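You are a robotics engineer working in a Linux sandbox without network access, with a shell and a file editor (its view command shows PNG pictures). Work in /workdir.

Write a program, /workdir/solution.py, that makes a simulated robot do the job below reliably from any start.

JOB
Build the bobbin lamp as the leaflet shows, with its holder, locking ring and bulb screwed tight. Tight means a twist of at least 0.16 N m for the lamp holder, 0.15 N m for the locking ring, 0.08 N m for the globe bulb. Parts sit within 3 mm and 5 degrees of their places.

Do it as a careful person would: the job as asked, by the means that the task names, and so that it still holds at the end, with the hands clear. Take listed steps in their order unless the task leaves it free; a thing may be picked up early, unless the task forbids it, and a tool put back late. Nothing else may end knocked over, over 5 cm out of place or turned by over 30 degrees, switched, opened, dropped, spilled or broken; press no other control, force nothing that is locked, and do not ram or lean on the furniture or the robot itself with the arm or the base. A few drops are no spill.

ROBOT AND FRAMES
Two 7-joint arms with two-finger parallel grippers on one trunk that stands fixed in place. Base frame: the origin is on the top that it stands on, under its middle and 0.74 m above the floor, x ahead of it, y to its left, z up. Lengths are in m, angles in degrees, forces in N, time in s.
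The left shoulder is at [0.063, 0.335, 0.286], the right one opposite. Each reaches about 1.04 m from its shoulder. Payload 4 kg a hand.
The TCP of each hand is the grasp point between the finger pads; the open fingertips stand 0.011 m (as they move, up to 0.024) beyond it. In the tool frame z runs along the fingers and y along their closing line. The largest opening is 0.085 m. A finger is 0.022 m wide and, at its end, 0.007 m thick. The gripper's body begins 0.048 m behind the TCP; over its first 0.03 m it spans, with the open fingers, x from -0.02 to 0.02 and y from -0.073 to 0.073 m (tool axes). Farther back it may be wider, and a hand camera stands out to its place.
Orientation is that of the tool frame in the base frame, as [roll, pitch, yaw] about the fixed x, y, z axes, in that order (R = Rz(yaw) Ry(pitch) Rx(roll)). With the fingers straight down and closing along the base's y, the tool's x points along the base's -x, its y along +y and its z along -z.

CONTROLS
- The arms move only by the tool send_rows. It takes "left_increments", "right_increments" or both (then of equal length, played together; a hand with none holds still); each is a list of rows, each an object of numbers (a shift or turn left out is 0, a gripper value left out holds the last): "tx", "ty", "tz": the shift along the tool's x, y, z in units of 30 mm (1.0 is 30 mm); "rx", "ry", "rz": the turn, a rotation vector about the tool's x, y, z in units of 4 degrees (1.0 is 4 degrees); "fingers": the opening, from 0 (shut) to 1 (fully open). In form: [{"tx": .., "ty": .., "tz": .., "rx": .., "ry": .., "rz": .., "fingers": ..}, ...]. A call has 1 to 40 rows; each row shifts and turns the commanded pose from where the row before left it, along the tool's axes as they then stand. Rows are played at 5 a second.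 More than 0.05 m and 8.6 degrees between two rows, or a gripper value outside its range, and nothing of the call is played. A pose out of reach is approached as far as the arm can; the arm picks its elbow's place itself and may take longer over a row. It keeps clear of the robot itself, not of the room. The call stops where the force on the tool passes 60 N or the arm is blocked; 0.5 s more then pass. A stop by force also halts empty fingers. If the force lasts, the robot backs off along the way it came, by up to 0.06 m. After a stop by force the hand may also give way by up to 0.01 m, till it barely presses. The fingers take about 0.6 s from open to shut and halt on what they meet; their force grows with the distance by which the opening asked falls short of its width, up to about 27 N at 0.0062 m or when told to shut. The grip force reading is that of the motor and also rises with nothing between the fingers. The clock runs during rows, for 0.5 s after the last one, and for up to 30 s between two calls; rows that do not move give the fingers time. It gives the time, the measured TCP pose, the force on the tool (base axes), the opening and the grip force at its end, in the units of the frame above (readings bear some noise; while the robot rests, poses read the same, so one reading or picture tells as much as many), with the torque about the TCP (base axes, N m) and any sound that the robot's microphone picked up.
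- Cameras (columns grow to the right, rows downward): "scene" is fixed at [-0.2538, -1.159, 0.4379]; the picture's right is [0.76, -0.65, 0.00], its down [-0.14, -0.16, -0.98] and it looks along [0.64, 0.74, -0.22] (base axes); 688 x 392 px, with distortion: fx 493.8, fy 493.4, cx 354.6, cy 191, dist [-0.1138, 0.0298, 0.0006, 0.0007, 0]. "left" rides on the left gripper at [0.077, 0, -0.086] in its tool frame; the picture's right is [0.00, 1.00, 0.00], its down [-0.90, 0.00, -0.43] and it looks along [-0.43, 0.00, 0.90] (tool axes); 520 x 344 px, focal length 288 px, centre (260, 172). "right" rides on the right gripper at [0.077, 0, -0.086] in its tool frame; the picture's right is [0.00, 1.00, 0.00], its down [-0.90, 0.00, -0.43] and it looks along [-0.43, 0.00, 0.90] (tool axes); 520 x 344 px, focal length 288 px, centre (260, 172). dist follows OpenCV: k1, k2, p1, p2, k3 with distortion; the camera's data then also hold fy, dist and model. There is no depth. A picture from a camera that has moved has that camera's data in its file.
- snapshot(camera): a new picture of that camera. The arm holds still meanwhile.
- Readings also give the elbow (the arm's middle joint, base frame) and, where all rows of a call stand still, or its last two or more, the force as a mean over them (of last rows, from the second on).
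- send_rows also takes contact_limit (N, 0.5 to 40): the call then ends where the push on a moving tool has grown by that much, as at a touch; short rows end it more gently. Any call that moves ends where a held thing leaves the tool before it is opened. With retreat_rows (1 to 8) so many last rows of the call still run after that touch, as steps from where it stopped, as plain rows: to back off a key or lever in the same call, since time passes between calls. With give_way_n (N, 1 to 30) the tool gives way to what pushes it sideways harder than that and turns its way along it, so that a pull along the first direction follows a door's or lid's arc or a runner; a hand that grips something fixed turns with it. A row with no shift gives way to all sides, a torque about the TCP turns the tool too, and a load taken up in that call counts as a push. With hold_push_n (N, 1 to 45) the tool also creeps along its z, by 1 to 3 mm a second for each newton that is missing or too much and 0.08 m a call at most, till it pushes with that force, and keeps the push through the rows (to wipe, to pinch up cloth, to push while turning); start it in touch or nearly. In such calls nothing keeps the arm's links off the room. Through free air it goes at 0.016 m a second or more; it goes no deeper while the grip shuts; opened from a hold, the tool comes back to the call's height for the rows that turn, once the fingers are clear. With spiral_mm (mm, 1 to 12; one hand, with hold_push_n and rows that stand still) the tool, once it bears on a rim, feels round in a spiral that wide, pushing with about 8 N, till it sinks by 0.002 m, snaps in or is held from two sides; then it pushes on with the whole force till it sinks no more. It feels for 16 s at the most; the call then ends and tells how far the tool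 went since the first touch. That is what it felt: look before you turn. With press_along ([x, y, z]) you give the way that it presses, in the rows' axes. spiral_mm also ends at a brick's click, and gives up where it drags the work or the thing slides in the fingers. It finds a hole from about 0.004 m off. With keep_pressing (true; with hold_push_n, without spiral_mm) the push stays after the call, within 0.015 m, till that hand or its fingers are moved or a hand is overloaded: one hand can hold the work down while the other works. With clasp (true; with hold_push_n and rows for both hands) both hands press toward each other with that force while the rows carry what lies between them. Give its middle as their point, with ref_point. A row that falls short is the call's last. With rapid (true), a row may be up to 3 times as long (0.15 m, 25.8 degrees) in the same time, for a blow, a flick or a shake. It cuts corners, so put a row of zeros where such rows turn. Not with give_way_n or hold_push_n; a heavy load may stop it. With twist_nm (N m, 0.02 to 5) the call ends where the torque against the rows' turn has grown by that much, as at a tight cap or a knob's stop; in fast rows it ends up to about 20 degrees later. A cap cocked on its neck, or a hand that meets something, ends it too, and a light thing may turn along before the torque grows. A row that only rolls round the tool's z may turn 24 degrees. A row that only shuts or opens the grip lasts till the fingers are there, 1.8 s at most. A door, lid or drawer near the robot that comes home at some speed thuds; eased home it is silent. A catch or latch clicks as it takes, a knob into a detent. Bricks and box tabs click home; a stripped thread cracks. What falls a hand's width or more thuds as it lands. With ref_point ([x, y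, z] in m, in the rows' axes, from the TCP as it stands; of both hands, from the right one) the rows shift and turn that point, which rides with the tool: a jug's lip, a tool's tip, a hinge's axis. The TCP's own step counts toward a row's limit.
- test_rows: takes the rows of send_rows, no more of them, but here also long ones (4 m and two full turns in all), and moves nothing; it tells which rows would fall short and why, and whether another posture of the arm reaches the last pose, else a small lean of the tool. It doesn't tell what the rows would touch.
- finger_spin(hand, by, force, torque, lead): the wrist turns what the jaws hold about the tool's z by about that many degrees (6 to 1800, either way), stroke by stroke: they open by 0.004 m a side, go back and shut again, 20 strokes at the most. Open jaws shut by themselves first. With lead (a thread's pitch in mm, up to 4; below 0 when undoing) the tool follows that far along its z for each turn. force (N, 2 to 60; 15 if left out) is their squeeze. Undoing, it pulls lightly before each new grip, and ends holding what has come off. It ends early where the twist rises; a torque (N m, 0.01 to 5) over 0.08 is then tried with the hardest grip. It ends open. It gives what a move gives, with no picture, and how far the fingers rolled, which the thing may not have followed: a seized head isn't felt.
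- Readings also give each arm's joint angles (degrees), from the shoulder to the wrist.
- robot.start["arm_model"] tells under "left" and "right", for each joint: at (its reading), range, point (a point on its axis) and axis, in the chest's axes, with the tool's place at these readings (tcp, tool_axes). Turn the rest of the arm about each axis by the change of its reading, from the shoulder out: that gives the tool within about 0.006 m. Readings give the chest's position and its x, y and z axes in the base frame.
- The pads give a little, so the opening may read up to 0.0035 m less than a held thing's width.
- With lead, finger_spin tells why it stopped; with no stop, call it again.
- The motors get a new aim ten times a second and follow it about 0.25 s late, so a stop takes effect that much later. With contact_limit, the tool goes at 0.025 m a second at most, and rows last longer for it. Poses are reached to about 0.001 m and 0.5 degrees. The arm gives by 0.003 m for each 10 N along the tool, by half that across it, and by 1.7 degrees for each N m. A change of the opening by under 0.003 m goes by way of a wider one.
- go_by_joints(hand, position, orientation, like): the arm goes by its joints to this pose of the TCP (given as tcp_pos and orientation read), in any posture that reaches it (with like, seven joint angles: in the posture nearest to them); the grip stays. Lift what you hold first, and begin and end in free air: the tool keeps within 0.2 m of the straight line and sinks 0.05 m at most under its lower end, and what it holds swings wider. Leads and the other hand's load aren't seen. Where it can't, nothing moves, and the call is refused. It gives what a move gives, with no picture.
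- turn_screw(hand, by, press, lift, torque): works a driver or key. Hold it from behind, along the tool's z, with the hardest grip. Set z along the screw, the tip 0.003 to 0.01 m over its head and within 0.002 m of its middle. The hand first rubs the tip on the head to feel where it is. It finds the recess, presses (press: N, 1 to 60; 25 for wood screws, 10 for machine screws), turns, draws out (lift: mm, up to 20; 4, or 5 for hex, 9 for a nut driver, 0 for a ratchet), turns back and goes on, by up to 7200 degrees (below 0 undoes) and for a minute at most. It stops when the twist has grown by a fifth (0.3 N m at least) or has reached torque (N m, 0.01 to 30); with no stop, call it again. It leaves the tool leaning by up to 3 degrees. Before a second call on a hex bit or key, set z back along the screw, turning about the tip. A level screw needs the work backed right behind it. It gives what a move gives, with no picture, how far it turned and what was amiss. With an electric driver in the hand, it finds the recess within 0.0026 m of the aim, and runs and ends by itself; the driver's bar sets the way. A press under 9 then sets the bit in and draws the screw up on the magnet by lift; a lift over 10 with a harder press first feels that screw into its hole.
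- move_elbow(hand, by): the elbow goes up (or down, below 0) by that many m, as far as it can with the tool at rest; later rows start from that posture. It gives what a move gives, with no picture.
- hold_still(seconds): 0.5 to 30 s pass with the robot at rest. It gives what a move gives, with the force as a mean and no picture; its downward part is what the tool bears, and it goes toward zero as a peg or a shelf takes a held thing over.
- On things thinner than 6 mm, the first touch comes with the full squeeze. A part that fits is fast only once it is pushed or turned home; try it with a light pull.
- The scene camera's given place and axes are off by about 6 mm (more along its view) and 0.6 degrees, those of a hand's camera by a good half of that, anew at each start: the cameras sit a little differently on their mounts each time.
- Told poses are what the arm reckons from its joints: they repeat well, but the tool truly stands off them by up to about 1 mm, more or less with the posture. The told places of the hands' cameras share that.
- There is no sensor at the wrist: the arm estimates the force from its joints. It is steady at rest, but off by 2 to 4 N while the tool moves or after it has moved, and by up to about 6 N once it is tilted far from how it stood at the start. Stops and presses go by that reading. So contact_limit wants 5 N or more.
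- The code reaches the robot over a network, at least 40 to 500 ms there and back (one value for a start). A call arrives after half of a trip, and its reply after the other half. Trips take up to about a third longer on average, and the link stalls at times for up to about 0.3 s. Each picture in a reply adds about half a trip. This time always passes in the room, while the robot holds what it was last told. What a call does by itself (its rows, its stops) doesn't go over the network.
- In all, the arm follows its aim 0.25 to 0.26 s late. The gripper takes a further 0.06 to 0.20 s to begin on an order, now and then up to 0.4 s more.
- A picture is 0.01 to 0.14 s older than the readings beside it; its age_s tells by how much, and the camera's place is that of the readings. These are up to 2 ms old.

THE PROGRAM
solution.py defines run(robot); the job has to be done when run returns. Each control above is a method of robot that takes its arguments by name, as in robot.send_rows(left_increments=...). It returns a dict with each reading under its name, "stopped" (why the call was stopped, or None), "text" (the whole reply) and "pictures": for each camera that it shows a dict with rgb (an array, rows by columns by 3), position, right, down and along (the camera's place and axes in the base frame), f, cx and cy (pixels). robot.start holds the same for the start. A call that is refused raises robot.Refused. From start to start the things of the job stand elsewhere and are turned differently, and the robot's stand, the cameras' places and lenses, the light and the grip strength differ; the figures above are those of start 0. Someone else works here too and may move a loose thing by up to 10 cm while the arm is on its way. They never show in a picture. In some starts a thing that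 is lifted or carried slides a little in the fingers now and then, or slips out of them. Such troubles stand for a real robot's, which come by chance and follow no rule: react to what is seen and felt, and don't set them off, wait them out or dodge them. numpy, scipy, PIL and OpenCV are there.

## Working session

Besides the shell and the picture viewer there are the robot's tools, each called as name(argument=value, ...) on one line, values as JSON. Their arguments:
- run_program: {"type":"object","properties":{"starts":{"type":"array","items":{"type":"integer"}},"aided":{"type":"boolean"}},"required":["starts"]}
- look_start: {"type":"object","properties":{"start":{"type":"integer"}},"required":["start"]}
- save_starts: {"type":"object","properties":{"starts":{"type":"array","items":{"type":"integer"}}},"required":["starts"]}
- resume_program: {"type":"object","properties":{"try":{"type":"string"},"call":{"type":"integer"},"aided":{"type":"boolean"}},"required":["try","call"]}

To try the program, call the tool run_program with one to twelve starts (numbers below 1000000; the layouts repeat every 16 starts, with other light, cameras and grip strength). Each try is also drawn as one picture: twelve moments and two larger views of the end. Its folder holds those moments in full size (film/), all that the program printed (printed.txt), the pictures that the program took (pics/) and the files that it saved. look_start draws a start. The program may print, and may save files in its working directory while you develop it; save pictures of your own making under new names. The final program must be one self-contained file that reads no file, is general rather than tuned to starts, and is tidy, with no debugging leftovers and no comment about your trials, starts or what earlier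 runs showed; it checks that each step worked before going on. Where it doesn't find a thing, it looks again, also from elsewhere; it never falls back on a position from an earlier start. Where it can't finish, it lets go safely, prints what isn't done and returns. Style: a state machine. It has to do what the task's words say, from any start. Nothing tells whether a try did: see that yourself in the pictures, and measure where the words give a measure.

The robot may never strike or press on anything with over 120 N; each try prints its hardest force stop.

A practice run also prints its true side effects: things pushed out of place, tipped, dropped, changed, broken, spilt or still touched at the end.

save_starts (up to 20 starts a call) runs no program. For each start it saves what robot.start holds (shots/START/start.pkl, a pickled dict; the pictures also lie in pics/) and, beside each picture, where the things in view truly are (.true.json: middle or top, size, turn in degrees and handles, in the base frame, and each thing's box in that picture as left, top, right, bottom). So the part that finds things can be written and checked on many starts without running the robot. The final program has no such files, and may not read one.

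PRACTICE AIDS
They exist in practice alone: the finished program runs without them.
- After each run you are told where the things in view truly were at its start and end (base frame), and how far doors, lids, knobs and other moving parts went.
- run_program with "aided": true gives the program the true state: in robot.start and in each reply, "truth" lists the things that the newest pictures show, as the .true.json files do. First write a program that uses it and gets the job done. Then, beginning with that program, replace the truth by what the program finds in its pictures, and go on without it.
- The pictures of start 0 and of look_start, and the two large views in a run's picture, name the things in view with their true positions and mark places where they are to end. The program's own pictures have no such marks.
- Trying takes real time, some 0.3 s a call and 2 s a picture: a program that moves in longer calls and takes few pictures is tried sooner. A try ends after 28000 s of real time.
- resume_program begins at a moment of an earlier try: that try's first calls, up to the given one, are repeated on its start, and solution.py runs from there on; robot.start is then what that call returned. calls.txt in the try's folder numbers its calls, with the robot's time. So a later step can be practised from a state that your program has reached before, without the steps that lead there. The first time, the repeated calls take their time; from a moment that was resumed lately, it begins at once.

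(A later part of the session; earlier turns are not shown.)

run_program(starts=[16,17,18,19,22,23,25,29], aided=true)

```text
start 16: the program ran to its end; ended at 32 s after 16 calls; force stops 0; side effects: none; picture: runs/017_start16/film.png
truly, at the start (base frame, m): wooden bobbin middle [0.533, -0.025, 0.02], turned 65.0 degrees; brass spacer middle [0.45, -0.276, 0.024], turned 0.0 degrees; wooden bobbin middle [0.28, -0.048, 0.022], turned 160.0 degrees; brass spacer middle [0.39, -0.276, 0.024], turned 0.0 degrees; wooden bobbin middle [0.366, -0.133, 0.022], turned 138.0 degrees; brass spacer middle [0.33, -0.276, 0.024], turned 0.0 degrees; wooden bobbin middle [0.646, -0.29, 0.022], turned -61.0 degrees; brass spacer middle [0.27, -0.276, 0.024], turned 0.0 degrees; wooden bobbin middle [0.391, -0.022, 0.017], turned -178.0 degrees; neck collar middle [0.483, -0.368, 0.006], turned 142.0 degrees; leaf shade middle [0.943, -0.081, 0.06], turned -38.0 degrees; lamp holder middle [0.911, -0.246, 0.041], turned 13.0 degrees; locking ring middle [0.515, -0.299, 0.018], turned 39.0 degrees; globe bulb middle [0.624, -0.046, 0.05], turned 7.0 degrees; lamp leaflet middle [0.605, 0.18, 0.133], turned 2.0 degrees; lamp plinth middle [0.58, -0.151, 0.103], turned 0.0 degrees
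truly, at the end (base frame, m): wooden bobbin middle [0.533, -0.025, 0.02], turned 65.0 degrees; brass spacer middle [0.45, -0.276, 0.024], turned 0.0 degrees; wooden bobbin middle [0.28, -0.048, 0.022], turned 160.0 degrees; brass spacer middle [0.39, -0.276, 0.024], turned 0.0 degrees; wooden bobbin middle [0.366, -0.133, 0.022], turned 138.0 degrees; brass spacer middle [0.33, -0.276, 0.024], turned 0.0 degrees; wooden bobbin middle [0.646, -0.29, 0.022], turned -61.0 degrees; brass spacer middle [0.27, -0.276, 0.024], turned 0.0 degrees; wooden bobbin middle [0.391, -0.022, 0.017], turned -178.0 degrees; neck collar middle [0.483, -0.368, 0.006], turned 142.0 degrees; leaf shade middle [0.943, -0.081, 0.06], turned -38.0 degrees; lamp holder middle [0.911, -0.246, 0.041], turned 13.0 degrees; locking ring middle [0.515, -0.299, 0.018], turned 39.0 degrees; globe bulb middle [0.624, -0.046, 0.05], turned 7.0 degrees; lamp plinth middle [0.58, -0.151, 0.103], turned 0.0 degrees; lamp board middle [0.58, -0.181, 0.015], turned 0.0 degrees

start 17: the program ran to its end; ended at 33 s after 16 calls; force stops 0; side effects: none; picture: runs/017_start17/film.png
truly, at the start (base frame, m): wooden bobbin middle [0.21, -0.263, 0.022], turned -176.0 degrees; brass spacer middle [0.45, -0.276, 0.024], turned 0.0 degrees; wooden bobbin middle [0.459, -0.108, 0.022], turned 61.0 degrees; brass spacer middle [0.39, -0.276, 0.024], turned 0.0 degrees; wooden bobbin middle [0.658, -0.341, 0.017], turned 0.0 degrees; brass spacer middle [0.33, -0.276, 0.024], turned 0.0 degrees; wooden bobbin middle [0.561, -0.34, 0.017], turned 18.0 degrees; brass spacer middle [0.27, -0.276, 0.024], turned 0.0 degrees; wooden bobbin middle [0.326, -0.094, 0.022], turned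 -27.0 degrees; neck collar middle [0.26, -0.362, 0.006], turned 154.0 degrees; leaf shade middle [0.866, -0.072, 0.061], turned -105.0 degrees; lamp holder middle [0.732, -0.344, 0.029], turned 67.0 degrees; locking ring middle [0.698, -0.082, 0.018], turned -145.0 degrees; globe bulb middle [0.546, -0.254, 0.05], turned -117.0 degrees; lamp plinth middle [0.58, -0.151, 0.103], turned 0.0 degrees; lamp board middle [0.58, -0.181, 0.015], turned 0.0 degrees
truly, at the end (base frame, m): wooden bobbin middle [0.21, -0.263, 0.022], turned -176.0 degrees; brass spacer middle [0.45, -0.276, 0.024], turned 0.0 degrees; wooden bobbin middle [0.459, -0.108, 0.022], turned 61.0 degrees; brass spacer middle [0.39, -0.276, 0.024], turned 0.0 degrees; wooden bobbin middle [0.658, -0.341, 0.017], turned 0.0 degrees; brass spacer middle [0.33, -0.276, 0.024], turned 0.0 degrees; wooden bobbin middle [0.561, -0.34, 0.017], turned 18.0 degrees; brass spacer middle [0.27, -0.276, 0.024], turned 0.0 degrees; wooden bobbin middle [0.326, -0.094, 0.022], turned -27.0 degrees; neck collar middle [0.26, -0.362, 0.006], turned 154.0 degrees; leaf shade middle [0.866, -0.072, 0.061], turned -105.0 degrees; lamp holder middle [0.732, -0.344, 0.029], turned 67.0 degrees; locking ring middle [0.698, -0.082, 0.018], turned -145.0 degrees; globe bulb middle [0.546, -0.254, 0.05], turned -117.0 degrees; lamp plinth middle [0.58, -0.151, 0.103], turned 0.0 degrees; lamp board middle [0.58, -0.181, 0.015], turned 0.0 degrees

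start 18: the program ran to its end; ended at 37 s after 16 calls; force stops 0; side effects: none; picture: runs/017_start18/film.png
truly, at the start (base frame, m): wooden bobbin middle [0.401, -0.36, 0.01], turned -118.0 degrees; brass spacer middle [0.45, -0.276, 0.024], turned 0.0 degrees; wooden bobbin middle [0.267, -0.36, 0.01], turned -143.0 degrees; brass spacer middle [0.39, -0.276, 0.024], turned 0.0 degrees; wooden bobbin middle [0.577, -0.017, 0.016], turned 144.0 degrees; brass spacer middle [0.33, -0.276, 0.024], turned 0.0 degrees; wooden bobbin middle [0.509, -0.294, 0.022], turned -142.0 degrees; brass spacer middle [0.27, -0.276, 0.024], turned 0.0 degrees; wooden bobbin middle [0.195, -0.319, 0.022], turned 120.0 degrees; neck collar middle [0.252, -0.2, 0.018], turned -120.0 degrees; leaf shade middle [0.972, -0.144, 0.061], turned -110.0 degrees; lamp holder middle [0.645, -0.052, 0.041], turned 178.0 degrees; locking ring middle [0.603, -0.337, 0.016], turned 22.0 degrees; globe bulb middle [0.756, -0.363, 0.038], turned 67.0 degrees; lamp plinth middle [0.58, -0.151, 0.103], turned 0.0 degrees; lamp board middle [0.58, -0.181, 0.015], turned 0.0 degrees
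truly, at the end (base frame, m): wooden bobbin middle [0.401, -0.36, 0.01], turned -118.0 degrees; brass spacer middle [0.45, -0.276, 0.024], turned 0.0 degrees; wooden bobbin middle [0.267, -0.36, 0.01], turned -143.0 degrees; brass spacer middle [0.39, -0.276, 0.024], turned 0.0 degrees; wooden bobbin middle [0.577, -0.017, 0.016], turned 144.0 degrees; brass spacer middle [0.33, -0.276, 0.024], turned 0.0 degrees; wooden bobbin middle [0.509, -0.294, 0.022], turned -142.0 degrees; brass spacer middle [0.27, -0.276, 0.024], turned 0.0 degrees; wooden bobbin middle [0.195, -0.319, 0.022], turned 120.0 degrees; neck collar middle [0.252, -0.2, 0.018], turned -120.0 degrees; leaf shade middle [0.972, -0.144, 0.061], turned -110.0 degrees; lamp holder middle [0.645, -0.052, 0.041], turned 178.0 degrees; locking ring middle [0.603, -0.337, 0.016], turned 22.0 degrees; globe bulb middle [0.756, -0.363, 0.038], turned 67.0 degrees; lamp plinth middle [0.58, -0.151, 0.103], turned 0.0 degrees; lamp board middle [0.58, -0.181, 0.015], turned 0.0 degrees

start 19: the program ran to its end; ended at 33 s after 16 calls; force stops 0; side effects: none; picture: runs/017_start19/film.png
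truly, at the start (base frame, m): wooden bobbin middle [0.201, -0.269, 0.022], turned 80.0 degrees; brass spacer middle [0.45, -0.276, 0.024], turned 0.0 degrees; wooden bobbin middle [0.185, -0.139, 0.022], turned -46.0 degrees; brass spacer middle [0.39, -0.276, 0.024], turned 0.0 degrees; wooden bobbin middle [0.265, -0.034, 0.022], turned -21.0 degrees; brass spacer middle [0.33, -0.276, 0.024], turned 0.0 degrees; wooden bobbin middle [0.598, -0.359, 0.01], turned 155.0 degrees; brass spacer middle [0.27, -0.276, 0.024], turned 0.0 degrees; wooden bobbin middle [0.429, -0.011, 0.01], turned 128.0 degrees; neck collar middle [0.257, -0.33, 0.018], turned -40.0 degrees; leaf shade middle [0.937, -0.203, 0.061], turned -88.0 degrees; lamp holder middle [0.69, -0.344, 0.029], turned -138.0 degrees; locking ring middle [0.746, -0.087, 0.018], turned -9.0 degrees; globe bulb middle [0.584, -0.043, 0.05], turned -127.0 degrees; lamp leaflet middle [0.634, 0.139, 0.133], turned 1.0 degrees; lamp plinth middle [0.58, -0.151, 0.103], turned 0.0 degrees
truly, at the end (base frame, m): wooden bobbin middle [0.201, -0.269, 0.022], turned 80.0 degrees; brass spacer middle [0.45, -0.276, 0.024], turned 0.0 degrees; wooden bobbin middle [0.185, -0.139, 0.022], turned -46.0 degrees; brass spacer middle [0.39, -0.276, 0.024], turned 0.0 degrees; wooden bobbin middle [0.265, -0.034, 0.022], turned -21.0 degrees; brass spacer middle [0.33, -0.276, 0.024], turned 0.0 degrees; wooden bobbin middle [0.598, -0.359, 0.01], turned 155.0 degrees; brass spacer middle [0.27, -0.276, 0.024], turned 0.0 degrees; wooden bobbin middle [0.429, -0.011, 0.01], turned 128.0 degrees; neck collar middle [0.257, -0.33, 0.018], turned -40.0 degrees; leaf shade middle [0.937, -0.203, 0.061], turned -88.0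 degrees; lamp holder middle [0.69, -0.344, 0.029], turned -138.0 degrees; locking ring middle [0.746, -0.087, 0.018], turned -9.0 degrees; globe bulb middle [0.584, -0.043, 0.05], turned -127.0 degrees; lamp plinth middle [0.58, -0.151, 0.103], turned 0.0 degrees; lamp board middle [0.58, -0.181, 0.015], turned 0.0 degrees

start 22: the program ran to its end; ended at 32 s after 16 calls; force stops 0; side effects: none; picture: runs/017_start22/film.png
truly, at the start (base frame, m): wooden bobbin middle [0.187, -0.244, 0.022], turned 160.0 degrees; brass spacer middle [0.45, -0.276, 0.024], turned 0.0 degrees; wooden bobbin middle [0.372, -0.074, 0.022], turned -98.0 degrees; brass spacer middle [0.39, -0.276, 0.024], turned 0.0 degrees; wooden bobbin middle [0.464, -0.208, 0.022], turned -27.0 degrees; brass spacer middle [0.33, -0.276, 0.024], turned 0.0 degrees; wooden bobbin middle [0.469, -0.111, 0.022], turned 108.0 degrees; brass spacer middle [0.27, -0.276, 0.024], turned 0.0 degrees; wooden bobbin middle [0.367, -0.172, 0.022], turned -175.0 degrees; neck collar middle [0.249, -0.235, 0.018], turned 83.0 degrees; leaf shade middle [0.9, -0.241, 0.061], turned 117.0 degrees; lamp holder middle [0.602, -0.365, 0.029], turned -180.0 degrees; locking ring middle [0.682, -0.027, 0.016], turned 150.0 degrees; globe bulb middle [0.528, -0.317, 0.05], turned 179.0 degrees; lamp leaflet middle [0.653, 0.147, 0.133], turned 0.0 degrees; lamp plinth middle [0.58, -0.151, 0.103], turned 0.0 degrees
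truly, at the end (base frame, m): wooden bobbin middle [0.187, -0.244, 0.022], turned 160.0 degrees; brass spacer middle [0.45, -0.276, 0.024], turned 0.0 degrees; wooden bobbin middle [0.372, -0.074, 0.022], turned -98.0 degrees; brass spacer middle [0.39, -0.276, 0.024], turned 0.0 degrees; wooden bobbin middle [0.464, -0.208, 0.022], turned -27.0 degrees; brass spacer middle [0.33, -0.276, 0.024], turned 0.0 degrees; wooden bobbin middle [0.469, -0.111, 0.022], turned 108.0 degrees; brass spacer middle [0.27, -0.276, 0.024], turned 0.0 degrees; wooden bobbin middle [0.367, -0.172, 0.022], turned -175.0 degrees; neck collar middle [0.249, -0.235, 0.018], turned 83.0 degrees; leaf shade middle [0.9, -0.241, 0.061], turned 117.0 degrees; lamp holder middle [0.602, -0.365, 0.029], turned -180.0 degrees; locking ring middle [0.682, -0.027, 0.016], turned 150.0 degrees; globe bulb middle [0.528, -0.317, 0.05], turned 179.0 degrees; lamp plinth middle [0.58, -0.151, 0.103], turned 0.0 degrees; lamp board middle [0.58, -0.181, 0.015], turned 0.0 degrees

start 23: the program ran to its end; ended at 36 s after 16 calls; force stops 0; side effects: none; picture: runs/017_start23/film.png
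truly, at the start (base frame, m): wooden bobbin middle [0.472, -0.023, 0.019], turned 28.0 degrees; brass spacer middle [0.45, -0.276, 0.024], turned 0.0 degrees; wooden bobbin middle [0.286, -0.339, 0.019], turned 78.0 degrees; brass spacer middle [0.39, -0.276, 0.024], turned 0.0 degrees; wooden bobbin middle [0.434, -0.339, 0.018], turned 148.0 degrees; brass spacer middle [0.33, -0.276, 0.024], turned 0.0 degrees; wooden bobbin middle [0.699, -0.105, 0.022], turned -171.0 degrees; brass spacer middle [0.27, -0.276, 0.024], turned 0.0 degrees; wooden bobbin middle [0.192, -0.201, 0.022], turned -140.0 degrees; neck collar middle [0.307, -0.045, 0.018], turned -112.0 degrees; leaf shade middle [0.941, -0.196, 0.061], turned -41.0 degrees; lamp holder middle [0.409, -0.132, 0.041], turned -88.0 degrees; locking ring middle [0.513, -0.258, 0.018], turned -134.0 degrees; globe bulb middle [0.623, -0.021, 0.038], turned 33.0 degrees; lamp leaflet middle [0.635, 0.155, 0.133], turned -2.0 degrees; lamp plinth middle [0.58, -0.151, 0.103], turned 0.0 degrees
truly, at the end (base frame, m): wooden bobbin middle [0.472, -0.023, 0.019], turned 28.0 degrees; brass spacer middle [0.45, -0.276, 0.024], turned 0.0 degrees; wooden bobbin middle [0.286, -0.339, 0.019], turned 78.0 degrees; brass spacer middle [0.39, -0.276, 0.024], turned 0.0 degrees; wooden bobbin middle [0.434, -0.339, 0.018], turned 148.0 degrees; brass spacer middle [0.33, -0.276, 0.024], turned 0.0 degrees; wooden bobbin middle [0.699, -0.105, 0.022], turned -171.0 degrees; brass spacer middle [0.27, -0.276, 0.024], turned 0.0 degrees; wooden bobbin middle [0.192, -0.201, 0.022], turned -140.0 degrees; neck collar middle [0.307, -0.045, 0.018], turned -112.0 degrees; leaf shade middle [0.941, -0.196, 0.061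], turned -41.0 degrees; lamp holder middle [0.409, -0.132, 0.041], turned -88.0 degrees; locking ring middle [0.513, -0.258, 0.018], turned -134.0 degrees; globe bulb middle [0.623, -0.021, 0.038], turned 33.0 degrees; lamp plinth middle [0.58, -0.151, 0.103], turned 0.0 degrees; lamp board middle [0.58, -0.181, 0.015], turned 0.0 degrees

start 25: the program ran to its end; ended at 32 s after 16 calls; force stops 0; side effects: none; picture: runs/017_start25/film.png
truly, at the start (base frame, m): wooden bobbin middle [0.182, -0.212, 0.022], turned 38.0 degrees; brass spacer middle [0.45, -0.276, 0.024], turned 0.0 degrees; wooden bobbin middle [0.54, -0.022, 0.018], turned -65.0 degrees; brass spacer middle [0.39, -0.276, 0.024], turned 0.0 degrees; wooden bobbin middle [0.604, -0.27, 0.022], turned 154.0 degrees; brass spacer middle [0.33, -0.276, 0.024], turned 0.0 degrees; wooden bobbin middle [0.331, -0.146, 0.022], turned -101.0 degrees; brass spacer middle [0.27, -0.276, 0.024], turned 0.0 degrees; wooden bobbin middle [0.517, -0.249, 0.022], turned -140.0 degrees; neck collar middle [0.6, -0.367, 0.006], turned 68.0 degrees; leaf shade middle [0.973, -0.11, 0.061], turned -107.0 degrees; lamp holder middle [0.701, -0.316, 0.041], turned -19.0 degrees; locking ring middle [0.789, -0.152, 0.018], turned -74.0 degrees; globe bulb middle [0.737, -0.043, 0.05], turned -7.0 degrees; lamp plinth middle [0.58, -0.151, 0.103], turned 0.0 degrees; lamp leaflet middle [0.58, 0.172, 0.133], turned 6.0 degrees
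truly, at the end (base frame, m): wooden bobbin middle [0.182, -0.212, 0.022], turned 38.0 degrees; brass spacer middle [0.45, -0.276, 0.024], turned 0.0 degrees; wooden bobbin middle [0.54, -0.022, 0.018], turned -65.0 degrees; brass spacer middle [0.39, -0.276, 0.024], turned 0.0 degrees; wooden bobbin middle [0.604, -0.27, 0.022], turned 154.0 degrees; brass spacer middle [0.33, -0.276, 0.024], turned 0.0 degrees; wooden bobbin middle [0.331, -0.146, 0.022], turned -101.0 degrees; brass spacer middle [0.27, -0.276, 0.024], turned 0.0 degrees; wooden bobbin middle [0.517, -0.249, 0.022], turned -140.0 degrees; neck collar middle [0.6, -0.367, 0.006], turned 68.0 degrees; leaf shade middle [0.973, -0.11, 0.061], turned -107.0 degrees; lamp holder middle [0.701, -0.316, 0.041], turned -19.0 degrees; locking ring middle [0.789, -0.152, 0.018], turned -74.0 degrees; globe bulb middle [0.737, -0.043, 0.05], turned -7.0 degrees; lamp plinth middle [0.58, -0.151, 0.103], turned 0.0 degrees; lamp board middle [0.58, -0.181, 0.015], turned 0.0 degrees

start 29: the program ran to its end; ended at 32 s after 16 calls; force stops 0; side effects: none; picture: runs/017_start29/film.png
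truly, at the start (base frame, m): wooden bobbin middle [0.172, -0.273, 0.019], turned -9.0 degrees; brass spacer middle [0.45, -0.276, 0.024], turned 0.0 degrees; wooden bobbin middle [0.391, -0.1, 0.022], turned -4.0 degrees; brass spacer middle [0.39, -0.276, 0.024], turned 0.0 degrees; wooden bobbin middle [0.488, -0.341, 0.017], turned 0.0 degrees; brass spacer middle [0.33, -0.276, 0.024], turned 0.0 degrees; wooden bobbin middle [0.302, -0.036, 0.022], turned -12.0 degrees; brass spacer middle [0.27, -0.276, 0.024], turned 0.0 degrees; wooden bobbin middle [0.181, -0.109, 0.022], turned 5.0 degrees; neck collar middle [0.636, -0.317, 0.018], turned 50.0 degrees; leaf shade middle [0.903, -0.272, 0.061], turned -131.0 degrees; lamp holder middle [0.524, 0.043, 0.019], turned -1.0 degrees; locking ring middle [0.69, -0.153, 0.018], turned -109.0 degrees; globe bulb middle [0.537, -0.274, 0.05], turned 22.0 degrees; lamp plinth middle [0.58, -0.151, 0.103], turned 0.0 degrees; lamp leaflet middle [0.632, 0.19, 0.133], turned 11.0 degrees
truly, at the end (base frame, m): wooden bobbin middle [0.172, -0.273, 0.019], turned -9.0 degrees; brass spacer middle [0.45, -0.276, 0.024], turned 0.0 degrees; wooden bobbin middle [0.391, -0.1, 0.022], turned -4.0 degrees; brass spacer middle [0.39, -0.276, 0.024], turned 0.0 degrees; wooden bobbin middle [0.488, -0.341, 0.017], turned 0.0 degrees; brass spacer middle [0.33, -0.276, 0.024], turned 0.0 degrees; wooden bobbin middle [0.302, -0.036, 0.022], turned -12.0 degrees; brass spacer middle [0.27, -0.276, 0.024], turned 0.0 degrees; wooden bobbin middle [0.181, -0.109, 0.022], turned 5.0 degrees; neck collar middle [0.636, -0.317, 0.018], turned 50.0 degrees; leaf shade middle [0.903, -0.272, 0.061], turned -131.0 degrees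; lamp holder middle [0.524, 0.043, 0.019], turned -1.0 degrees; locking ring middle [0.69, -0.153, 0.018], turned -109.0 degrees; globe bulb middle [0.537, -0.274, 0.05], turned 22.0 degrees; lamp plinth middle [0.58, -0.151, 0.103], turned 0.0 degrees; lamp board middle [0.58, -0.181, 0.015], turned 0.0 degrees
```

```bash
cd /workdir; ls -lt --time-style=full-iso runs/*/data.pkl; cat runs/*/printed.txt | grep -c REFUSED
```

```text
-rw-r--r-- 1 agent agent 3787096 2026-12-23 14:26:40.293951839 +0000 runs/017_start17/data.pkl
-rw-r--r-- 1 agent agent 3787106 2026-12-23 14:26:38.738464356 +0000 runs/017_start22/data.pkl
-rw-r--r-- 1 agent agent 3787114 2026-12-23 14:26:37.867252553 +0000 runs/017_start23/data.pkl
-rw-r--r-- 1 agent agent 3787155 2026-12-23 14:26:35.470972029 +0000 runs/017_start25/data.pkl
-rw-r--r-- 1 agent agent 3787133 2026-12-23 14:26:25.138903799 +0000 runs/017_start18/data.pkl
-rw-r--r-- 1 agent agent 3787089 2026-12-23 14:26:21.090735974 +0000 runs/017_start16/data.pkl
-rw-r--r-- 1 agent agent 3787106 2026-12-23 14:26:19.496425703 +0000 runs/017_start29/data.pkl
-rw-r--r-- 1 agent agent 3787160 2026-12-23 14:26:18.729553109 +0000 runs/017_start19/data.pkl
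0
```

```bash
cd /workdir && ls && cat dev/base1.py && cat solution.py | tail -60
```

```text
dev
pics
runs
shots
solution.py
start0
import numpy as np, cv2, time, pickle
from scipy.spatial.transform import Rotation as Rot
np.set_printoptions(precision=4,suppress=True,linewidth=160)
def rpy(o): return Rot.from_euler('xyz',o,degrees=True).as_matrix()
def torpy(R): return Rot.from_matrix(R).as_euler('xyz',degrees=True).tolist()
def Rz(a):
    c,s=np.cos(np.radians(a)),np.sin(np.radians(a));return np.array([[c,-s,0],[s,c,0],[0,0,1.]])
def Ry(a):
    c,s=np.cos(np.radians(a)),np.sin(np.radians(a));return np.array([[c,0,s],[0,1.,0],[-s,0,c]])
DOWN=np.diag([-1.,1,-1]);UP=np.array([0,0,1.])
def ori(head,tilt=0): return Rz(head)@Ry(-tilt)@DOWN   # tilt>0: fingers point along the heading, camera goes low
CAMP=np.array([0.077,0,-0.087]); 
_al=np.array([-0.43,0,0.903]);_al/=np.linalg.norm(_al)
CAMR=np.column_stack([[0,1,0],np.cross(_al,[0,1,0]),_al])
SH=np.array([0.06,-0.33,0.2858]);L1,L2,L3=0.4207,0.3143,0.3095
def wrap(a): return (a+180)%360-180
def ik(p,R,q3=0):
    w=np.array(p)-L3*R[:,2]-SH
    c=(w@w-L1*L1-L2*L2)/(2*L1*L2)
    if abs(c)>1: return []
    q4=np.degrees(np.arccos(c))
    v=Rz(-q3)@(np.array([0,0,L1])+Ry(q4)@np.array([0,0,L2]))
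    r=np.hypot(v[0],v[2])
    if abs(w[2])>r: return []
    q2=np.degrees(np.arccos(w[2]/r)-np.arctan2(v[0],v[2]))
    u=Ry(q2)@v
    q1=wrap(np.degrees(np.arctan2(w[1],w[0])-np.arctan2(u[1],u[0])))
    M=(Rz(q1)@Ry(q2)@Rz(-q3)@Ry(q4)).T@R@Rz(180)
    b=np.degrees(np.arccos(np.clip(M[2,2],-1,1)));a=np.degrees(np.arctan2(M[1,2],M[0,2]));g=np.degrees(np.arctan2(M[2,1],-M[2,0]))
    return [np.array([q1,q2,q3,q4,wrap(-a),b,wrap(-g)]),np.array([q1,q2,q3,q4,wrap(180-a),-b,wrap(180-g)])]
def posture(p,R):
    best=None
    for q3 in (0,20,-20,40,-40,60):
        for q in ik(p,R,q3):
            if not(12<q[3]<142 and abs(q[5])<113 and abs(q[6])<168 and abs(q[4])<168): continue
            cost=abs(q3)+0.5*abs(q[4])+max(0,20-abs(q[5]))*3
            if best is None or cost<best[0]: best=(cost,q)
    return None if best is None else best[1]
def lookpose(tgt,head,elev,d):
    R=ori(head,90-elev-25.46)
    eye=np.array(tgt)-d*(R@_al)
    return eye-R@CAMP,R
class A:
    def __init__(s,robot,h):
        s.r=robot;s.h=h;s.upd(robot.start)
    def upd(s,o):
        s.o=o;s.p=np.array(o[s.h+'_tcp_pos']);s.R=rpy(o[s.h+'_orientation']);return o
    def say(s,tag):
        o=s.o;h=s.h
        ex=[l for l in o['text'].split('\n') if not l.startswith(('left_','right_','chest','clock','stops so','right joints allow','left joints allow'))]
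        print(tag,'t',o['clock'],s.p,o[h+'_orientation'],'F',o[h+'_contact_force'],'M',o[h+'_moment'],'w',o[h+'_gripper_width'],o[h+'_grasp_force'],'q',np.round(o[h+'_joint angles']).astype(int).tolist(),ex)
    def rows(s,p,R,step=0.04,ang=8):
        p=np.array(p,float);rv=Rot.from_matrix(s.R.T@R).as_rotvec()
        n=max(1,int(np.ceil(max(np.linalg.norm(p-s.p)/step,np.degrees(np.linalg.norm(rv))/ang))))
        out=[];Rc=s.R
        for i in range(n):
            t=Rc.T@(p-s.p)/n/0.03;r=np.degrees(rv)/n/4
            out.append(dict(tx=t[0],ty=t[1],tz=t[2],rx=r[0],ry=r[1],rz=r[2]));Rc=Rc@Rot.from_rotvec(rv/n).as_matrix()
        return [{k:float(v) for k,v in r.items()} for r in out]
    def send(s,rows,**k): return s.upd(s.r.send_rows(**{s.h+'_increments':rows},**k))
    def go(s,p,R=None,f=None,step=0.04,ang=8,**k):
        R=s.R if R is None else R
        rows=s.rows(p,R,step,ang)
        if f is not None: rows[0]['fingers']=f
        for i in range(0,len(rows),40):
            o=s.send(rows[i:i+40],**k)
            if o['stopped'] or 'out of reach' in o['text']: s.say('STOP');return o
        return o
    def grip(s,w): return s.send([dict(fingers=float(np.clip(w/0.085,0,1)))])
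    def joints(s,p,R,like=None):
        if like is None: like=posture(p,R)
        try: return s.upd(s.r.go_by_joints(hand=s.h,position=[float(x) for x in p],orientation=torpy(R),like=[float(x) for x in like]))
        except s.r.Refused as e:
            print('REFUSED',e,p,np.round(like),s.o['right_joint angles']);return s.go(p,R)
    def snap(s,cam='right'):
        o=s.r.snapshot(camera=cam);s.truth=o.get('truth');return o
    def tell(s,name):
        print('  TRUTH',[(t['centre'],t['tilt'],t['yaw']) for t in s.truth if name in t['name']])
        for q in ik(p,R,q3):
            if not(12<q[3]<142 and abs(q[5])<113 and abs(q[6])<168 and abs(q[4])<168): continue
            cost=abs(q3)+0.5*abs(q[4])+max(0,20-abs(q[5]))*3
            if best is None or cost<best[0]: best=(cost,q)
    return None if best is None else best[1]
def lookpose(tgt,head,elev,d):
    R=ori(head,90-elev-25.46)
    eye=np.array(tgt)-d*(R@_al)
    return eye-R@CAMP,R
class A:
    def __init__(s,robot,h):
        s.r=robot;s.h=h;s.upd(robot.start)
    def upd(s,o):
        s.o=o;s.p=np.array(o[s.h+'_tcp_pos']);s.R=rpy(o[s.h+'_orientation']);return o
    def say(s,tag):
        o=s.o;h=s.h
        ex=[l for l in o['text'].split('\n') if not l.startswith(('left_','right_','chest','clock','stops so','right joints allow','left joints allow'))]
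        print(tag,'t',o['clock'],s.p,o[h+'_orientation'],'F',o[h+'_contact_force'],'M',o[h+'_moment'],'w',o[h+'_gripper_width'],o[h+'_grasp_force'],'q',np.round(o[h+'_joint angles']).astype(int).tolist(),ex)
    def rows(s,p,R,step=0.04,ang=8):
        p=np.array(p,float);rv=Rot.from_matrix(s.R.T@R).as_rotvec()
        n=max(1,int(np.ceil(max(np.linalg.norm(p-s.p)/step,np.degrees(np.linalg.norm(rv))/ang))))
        out=[];Rc=s.R
        for i in range(n):
            t=Rc.T@(p-s.p)/n/0.03;r=np.degrees(rv)/n/4
            out.append(dict(tx=t[0],ty=t[1],tz=t[2],rx=r[0],ry=r[1],rz=r[2]));Rc=Rc@Rot.from_rotvec(rv/n).as_matrix()
        return [{k:float(v) for k,v in r.items()} for r in out]
    def send(s,rows,**k): return s.upd(s.r.send_rows(**{s.h+'_increments':rows},**k))
    def go(s,p,R=None,f=None,step=0.04,ang=8,**k):
        R=s.R if R is None else R
        rows=s.rows(p,R,step,ang)
        if f is not None: rows[0]['fingers']=f
        for i in range(0,len(rows),40):
            o=s.send(rows[i:i+40],**k)
            if o['stopped'] or 'out of reach' in o['text']: s.say('STOP');return o
        return o
    def grip(s,w): return s.send([dict(fingers=float(np.clip(w/0.085,0,1)))])
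    def joints(s,p,R,like=None):
        if like is None: like=posture(p,R)
        try: return s.upd(s.r.go_by_joints(hand=s.h,position=[float(x) for x in p],orientation=torpy(R),like=[float(x) for x in like]))
        except s.r.Refused as e:
            print('REFUSED',e,p,np.round(like),s.o['right_joint angles']);return s.go(p,R)
    def snap(s,cam='right'):
        o=s.r.snapshot(camera=cam);s.truth=o.get('truth');return o
    def tell(s,name):
        print('  TRUTH',[(t['centre'],t['tilt'],t['yaw']) for t in s.truth if name in t['name']])
def run(robot):
    L=A(robot,'left');R=A(robot,'right');data=[]
    L.go([0.37,0.25,0.45],ori(30))
    def shot(tag):
        o=R.snap();data.append(dict(tag=tag,pic=o['pictures']['right'],o={k:v for k,v in R.o.items() if k not in('pictures','truth')},truth=R.truth))
    def cam(eye,head,tilt):
        Q=ori(head,tilt);R.joints(np.array(eye)-Q@CAMP,Q)
    R.go([R.p[0],R.p[1],0.34])
    cam([0.42,-0.17,0.43],180,0);shot('s0')
    cam([0.56,-0.15,0.45],180,-15);shot('s1')
    cam([0.73,-0.17,0.43],180,-35);shot('s2')
    cam([0.58,-0.22,0.46],110,-30);shot('s3')
    for h in(110,200,290):
        R.joints([0.58,-0.151,0.245],ori(h));shot('rod%d'%h)
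    pickle.dump(data,open('data.pkl','wb'))
```

```bash
cd /workdir && cat dev/proto.py && cat dev/exp_top.py && cat dev/mont.py && ls runs runs/017_start16 runs/017_start16/pics
```

```text
ROD=np.array([0.58,-0.151,0.194]);H=-110
def where(R,name,w,c):
    ts=[t for t in R.truth if name in t['name'] and abs(t['size'][0]-w)<0.0015]
    return np.array(min(ts,key=lambda t:np.linalg.norm(np.array(t['centre'][:2])-c[:2]))['centre'])
def pick(R,name,c,w,dz=0,tilt=0,head=None,reach=0.014,gw=None,top=0.26):
    c=np.array(c,float)
    if head is None: head=np.degrees(np.arctan2(c[1]+0.33,c[0]-0.06))+180
    Q=ori(head,tilt)
    R.joints([c[0],c[1],0.22]-reach*Q[:,2],Q);R.snap();c=where(R,name,w,c)
    for k in range(6):
        p=c+[0,0,dz]-reach*Q[:,2]
        R.go(p+[0,0,0.06],Q,f=min(1,((gw or w)+0.02)/0.085));R.snap()
        n=where(R,name,w,c);ok=np.linalg.norm(n[:2]-c[:2])<0.002;c=n
        if ok:break
        print('moved',c)
    R.go(p,Q,step=0.02)
    R.grip(0);R.say('grip')
    R.go([p[0],p[1],top],Q)
    return tilt,reach
def thread(R,g,half,zend,low=-0.043):
    Q=ori(H if g[0]<20 else -55,g[0]);off=-g[1]*Q[:,2]
    R.joints(ROD+off+[0,0,0.06],Q);R.snap()
    R.go(ROD+off+[0,0,half+0.005],Q,step=0.02)
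    z=max(ROD[2]+low,zend+0.002+off[2])
    R.go([R.p[0],R.p[1],z],Q,step=0.005,contact_limit=6);R.say('down')
    R.grip(R.o['right_gripper_width']+0.012);R.say('open')
    R.go([R.p[0],R.p[1],0.26],Q);R.say('up')
import numpy as np, cv2, time, pickle
from scipy.spatial.transform import Rotation as Rot
np.set_printoptions(precision=4,suppress=True,linewidth=160)
def rpy(o): return Rot.from_euler('xyz',o,degrees=True).as_matrix()
def torpy(R): return Rot.from_matrix(R).as_euler('xyz',degrees=True).tolist()
def Rz(a):
    c,s=np.cos(np.radians(a)),np.sin(np.radians(a));return np.array([[c,-s,0],[s,c,0],[0,0,1.]])
def Ry(a):
    c,s=np.cos(np.radians(a)),np.sin(np.radians(a));return np.array([[c,0,s],[0,1.,0],[-s,0,c]])
DOWN=np.diag([-1.,1,-1]);UP=np.array([0,0,1.])
def ori(head,tilt=0): return Rz(head)@Ry(-tilt)@DOWN   # tilt>0: fingers point along the heading, camera goes low
CAMP=np.array([0.077,0,-0.087]); 
_al=np.array([-0.43,0,0.903]);_al/=np.linalg.norm(_al)
CAMR=np.column_stack([[0,1,0],np.cross(_al,[0,1,0]),_al])
SH=np.array([0.06,-0.33,0.2858]);L1,L2,L3=0.4207,0.3143,0.3095
def wrap(a): return (a+180)%360-180
def ik(p,R,q3=0):
    w=np.array(p)-L3*R[:,2]-SH
    c=(w@w-L1*L1-L2*L2)/(2*L1*L2)
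    if abs(c)>1: return []
    q4=np.degrees(np.arccos(c))
    v=Rz(-q3)@(np.array([0,0,L1])+Ry(q4)@np.array([0,0,L2]))
    r=np.hypot(v[0],v[2])
    if abs(w[2])>r: return []
    q2=np.degrees(np.arccos(w[2]/r)-np.arctan2(v[0],v[2]))
    u=Ry(q2)@v
    q1=wrap(np.degrees(np.arctan2(w[1],w[0])-np.arctan2(u[1],u[0])))
    M=(Rz(q1)@Ry(q2)@Rz(-q3)@Ry(q4)).T@R@Rz(180)
    b=np.degrees(np.arccos(np.clip(M[2,2],-1,1)));a=np.degrees(np.arctan2(M[1,2],M[0,2]));g=np.degrees(np.arctan2(M[2,1],-M[2,0]))
    return [np.array([q1,q2,q3,q4,wrap(-a),b,wrap(-g)]),np.array([q1,q2,q3,q4,wrap(180-a),-b,wrap(180-g)])]
def posture(p,R):
    best=None
    for q3 in (0,20,-20,40,-40,60):
        for q in ik(p,R,q3):
            if not(12<q[3]<142 and abs(q[5])<113 and abs(q[6])<168 and abs(q[4])<168): continue
            cost=abs(q3)+0.5*abs(q[4])+max(0,20-abs(q[5]))*3
            if best is None or cost<best[0]: best=(cost,q)
    return None if best is None else best[1]
def lookpose(tgt,head,elev,d):
    R=ori(head,90-elev-25.46)
    eye=np.array(tgt)-d*(R@_al)
    return eye-R@CAMP,R
class A:
    def __init__(s,robot,h):
        s.r=robot;s.h=h;s.upd(robot.start)
    def upd(s,o):
        s.o=o;s.p=np.array(o[s.h+'_tcp_pos']);s.R=rpy(o[s.h+'_orientation']);return o
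    def say(s,tag):
        o=s.o;h=s.h
        ex=[l for l in o['text'].split('\n') if not l.startswith(('left_','right_','chest','clock','stops so','right joints allow','left joints allow'))]
        print(tag,'t',o['clock'],s.p,o[h+'_orientation'],'F',o[h+'_contact_force'],'M',o[h+'_moment'],'w',o[h+'_gripper_width'],o[h+'_grasp_force'],'q',np.round(o[h+'_joint angles']).astype(int).tolist(),ex)
    def rows(s,p,R,step=0.04,ang=8):
        p=np.array(p,float);rv=Rot.from_matrix(s.R.T@R).as_rotvec()
        n=max(1,int(np.ceil(max(np.linalg.norm(p-s.p)/step,np.degrees(np.linalg.norm(rv))/ang))))
        out=[];Rc=s.R
        for i in range(n):
            t=Rc.T@(p-s.p)/n/0.03;r=np.degrees(rv)/n/4
            out.append(dict(tx=t[0],ty=t[1],tz=t[2],rx=r[0],ry=r[1],rz=r[2]));Rc=Rc@Rot.from_rotvec(rv/n).as_matrix()
        return [{k:float(v) for k,v in r.items()} for r in out]
    def send(s,rows,**k): return s.upd(s.r.send_rows(**{s.h+'_increments':rows},**k))
    def go(s,p,R=None,f=None,step=0.04,ang=8,**k):
        R=s.R if R is None else R
        rows=s.rows(p,R,step,ang)
        if f is not None: rows[0]['fingers']=f
        for i in range(0,len(rows),40):
            o=s.send(rows[i:i+40],**k)
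            if o['stopped'] or 'out of reach' in o['text']: s.say('STOP');return o
        return o
    def grip(s,w): return s.send([dict(fingers=float(np.clip(w/0.085,0,1)))])
    def joints(s,p,R,like=None):
        if like is None: like=posture(p,R)
        try: return s.upd(s.r.go_by_joints(hand=s.h,position=[float(x) for x in p],orientation=torpy(R),like=[float(x) for x in like]))
        except s.r.Refused as e:
            print('REFUSED',e,p,np.round(like),s.o['right_joint angles']);return s.go(p,R)
    def snap(s,cam='right'):
        o=s.r.snapshot(camera=cam);s.truth=o.get('truth');return o
    def tell(s,name):
        print('  TRUTH',[(t['centre'],t['tilt'],t['yaw']) for t in s.truth if name in t['name']])
ROD=np.array([0.58,-0.151,0.194]);H=-110
def where(R,name,w,c):
    ts=[t for t in R.truth if name in t['name'] and abs(t['size'][0]-w)<0.0015]
    return np.array(min(ts,key=lambda t:np.linalg.norm(np.array(t['centre'][:2])-c[:2]))['centre'])
def pick(R,name,c,w,dz=0,tilt=0,head=None,reach=0.014,gw=None,top=0.26):
    c=np.array(c,float)
    if head is None: head=np.degrees(np.arctan2(c[1]+0.33,c[0]-0.06))+180
    Q=ori(head,tilt)
    R.joints([c[0],c[1],0.22]-reach*Q[:,2],Q);R.snap();c=where(R,name,w,c)
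    for k in range(6):
        p=c+[0,0,dz]-reach*Q[:,2]
        R.go(p+[0,0,0.06],Q,f=min(1,((gw or w)+0.02)/0.085));R.snap()
        n=where(R,name,w,c);ok=np.linalg.norm(n[:2]-c[:2])<0.002;c=n
        if ok:break
        print('moved',c)
    R.go(p,Q,step=0.02)
    R.grip(0);R.say('grip')
    R.go([p[0],p[1],top],Q)
    return tilt,reach
def thread(R,g,half,zend,low=-0.043):
    Q=ori(H if g[0]<20 else -55,g[0]);off=-g[1]*Q[:,2]
    R.joints(ROD+off+[0,0,0.06],Q);R.snap()
    R.go(ROD+off+[0,0,half+0.005],Q,step=0.02)
    z=max(ROD[2]+low,zend+0.002+off[2])
    R.go([R.p[0],R.p[1],z],Q,step=0.005,contact_limit=6);R.say('down')
    R.grip(R.o['right_gripper_width']+0.012);R.say('open')
    R.go([R.p[0],R.p[1],0.26],Q);R.say('up')
def run(robot):
    R=A(robot,'right')
    R.go([R.p[0],R.p[1],0.32])
    c=np.array([0.911,-0.081,0.112]);r=0.0835
    best=None
    for phi in range(0,360,10):
        for sg in(90,-90):
            for t in range(0,-55,-5):
                Q=ori(phi+sg,t);p=c+r*Rz(phi)[:,0]+[0,0,-0.012]-0.008*Q[:,2]
                q=posture(p,Q);q2=posture(p+[0,0,0.06],Q)
                if q is not None and q2 is not None and abs(q[2])<1:
                    if best is None or -t<best[0]: best=(-t,phi,sg,p,Q,q)
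                    break
    t,phi,sg,p,Q,q=best;print(best)
    p2=p+[-0.08,0,0.16]
    R.joints(p2,Q);R.go(p+[0,0,0.06],Q,f=0.4);R.snap();R.tell('shade')
    R.go(p,Q,step=0.005,contact_limit=8);R.say('at');R.grip(0);R.say('grip');R.snap();R.tell('shade')
    R.go(p+[0,0,0.04],Q,step=0.01);R.say('lift');R.snap();R.tell('shade')
    R.go([p[0]-0.15,p[1],0.39],Q,step=0.02);R.say('high');R.snap();R.tell('shade')
    tr=np.array([t for t in R.truth if 'shade' in t['name']][0]['centre'])
    R.go(R.p+[0.58-tr[0],-0.151-tr[1],0],step=0.02);R.snap();R.tell('shade');0
    tr=np.array([t for t in R.truth if 'shade' in t['name']][0]['centre'])
    R.go(R.p+[0.58-tr[0],-0.151-tr[1],0.243+0.05+0.008-tr[2]],step=0.01);R.say('over');R.snap();R.tell('shade')
    R.go(R.p+[0,0,-0.045],step=0.002,contact_limit=5);R.say('down');R.snap();R.tell('shade')
    R.grip(0.03);R.say('open');R.go(R.p+[0,0,0.06],step=0.02);R.snap();R.tell('shade');0

    R.go([R.p[0],R.p[1],0.36]);R.go([0.5,-0.33,0.36])
    pick(R,'ring',[0.634,-0.295],0.042,0,0,180,0.019,None,0.35)
    Q=ori(H)
    R.joints(ROD+[0,0,0.15],Q);R.snap();R.tell('ring')
    R.go([ROD[0],ROD[1],0.243+0.006+0.019+0.004],Q,step=0.02);R.say('near');R.snap();R.tell('ring')
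    R.go([R.p[0],R.p[1],0.235],Q,step=0.002,contact_limit=5);R.say('down');R.snap();R.tell('ring')
    for k in range(4):
        o=R.upd(robot.finger_spin(hand='right',by=720,force=20,torque=0.2,lead=2.0));R.say('spin');R.snap();R.tell('ring');R.tell('shade');R.tell('holder')
        if 'twist' in o['text']: break
    R.go([R.p[0],R.p[1],0.37]);R.snap()
    R.joints([0.72,-0.10,0.33],ori(200,-25));R.go([0.72,-0.05,0.2])
    pick(R,'bulb',[0.739,-0.045],0.045,0.0145,-10,None,0.012,None,0.16)
    R.snap();R.tell('bulb')
    R.go([0.72,-0.05,0.2],ori(203,-25));R.go([0.69,-0.07,0.39]);R.snap();R.tell('bulb')
    Q=ori(H,-10);off=-0.012*Q[:,2]
    R.go(np.array([ROD[0],ROD[1],0.37])+off,Q);R.snap();R.tell('bulb')
    R.go(np.array([ROD[0],ROD[1],0.243+0.0525+0.004])+off,Q,step=0.02);R.say('near');R.snap();R.tell('bulb')
    R.go([R.p[0],R.p[1],0.27],Q,step=0.002,contact_limit=5);R.say('down');R.snap();R.tell('bulb')
    R.grip(0.065);R.snap();R.tell('bulb');Q=ori(H)
    R.go([ROD[0],ROD[1],R.p[2]],Q);R.snap();R.tell('bulb')
    for k in range(4):
        o=R.upd(robot.finger_spin(hand='right',by=720,force=15,torque=0.11,lead=2.0));R.say('spin');R.snap();R.tell('bulb');R.tell('ring');R.tell('holder')
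        if 'twist' in o['text']: break
    R.go([R.p[0],R.p[1],0.39]);R.snap();R.snap('scene')
import cv2,glob,sys,numpy as np
def mont(ims,n,sc=1,out='pics/a.png'):
    ims=[cv2.resize(i,None,fx=sc,fy=sc,interpolation=cv2.INTER_CUBIC if sc>1 else cv2.INTER_AREA) for i in ims]
    H=max(i.shape[0] for i in ims);W=max(i.shape[1] for i in ims)
    ims=[cv2.copyMakeBorder(i,0,H-i.shape[0],0,W-i.shape[1],0) for i in ims]
    while len(ims)%n: ims.append(np.zeros_like(ims[0]))
    cv2.imwrite(out,np.vstack([np.hstack(ims[k:k+n]) for k in range(0,len(ims),n)]))
if __name__=='__main__':
    ims=[]
    for f in sys.argv[3:]:
        im=cv2.imread(f);cv2.putText(im,f.split('/')[-1][:-4],(3,14),0,0.45,(255,0,255),1);ims.append(im)
    mont(ims,int(sys.argv[1]),float(sys.argv[2]))
runs:
002_start1
003_start0
004_start0
005_start5
006_start5
007_start5
008_start5
009_start5
010_start5
011_start5
012_start5
013_start5
014_start5
015_start5
016_start5
017_start16
017_start17
017_start18
017_start19
017_start22
017_start23
017_start25
017_start29

runs/017_start16:
calls.txt
data.pkl
film
film.png
pics
printed.txt
solution.py

runs/017_start16/pics:
000_left.json
000_left.png
000_right.json
000_right.png
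000_scene.json
000_scene.png
005_right.json
005_right.png
007_right.json
007_right.png
009_right.json
009_right.png
012_right.json
012_right.png
014_right.json
014_right.png
017_right.json
017_right.png
020_right.json
020_right.png
```

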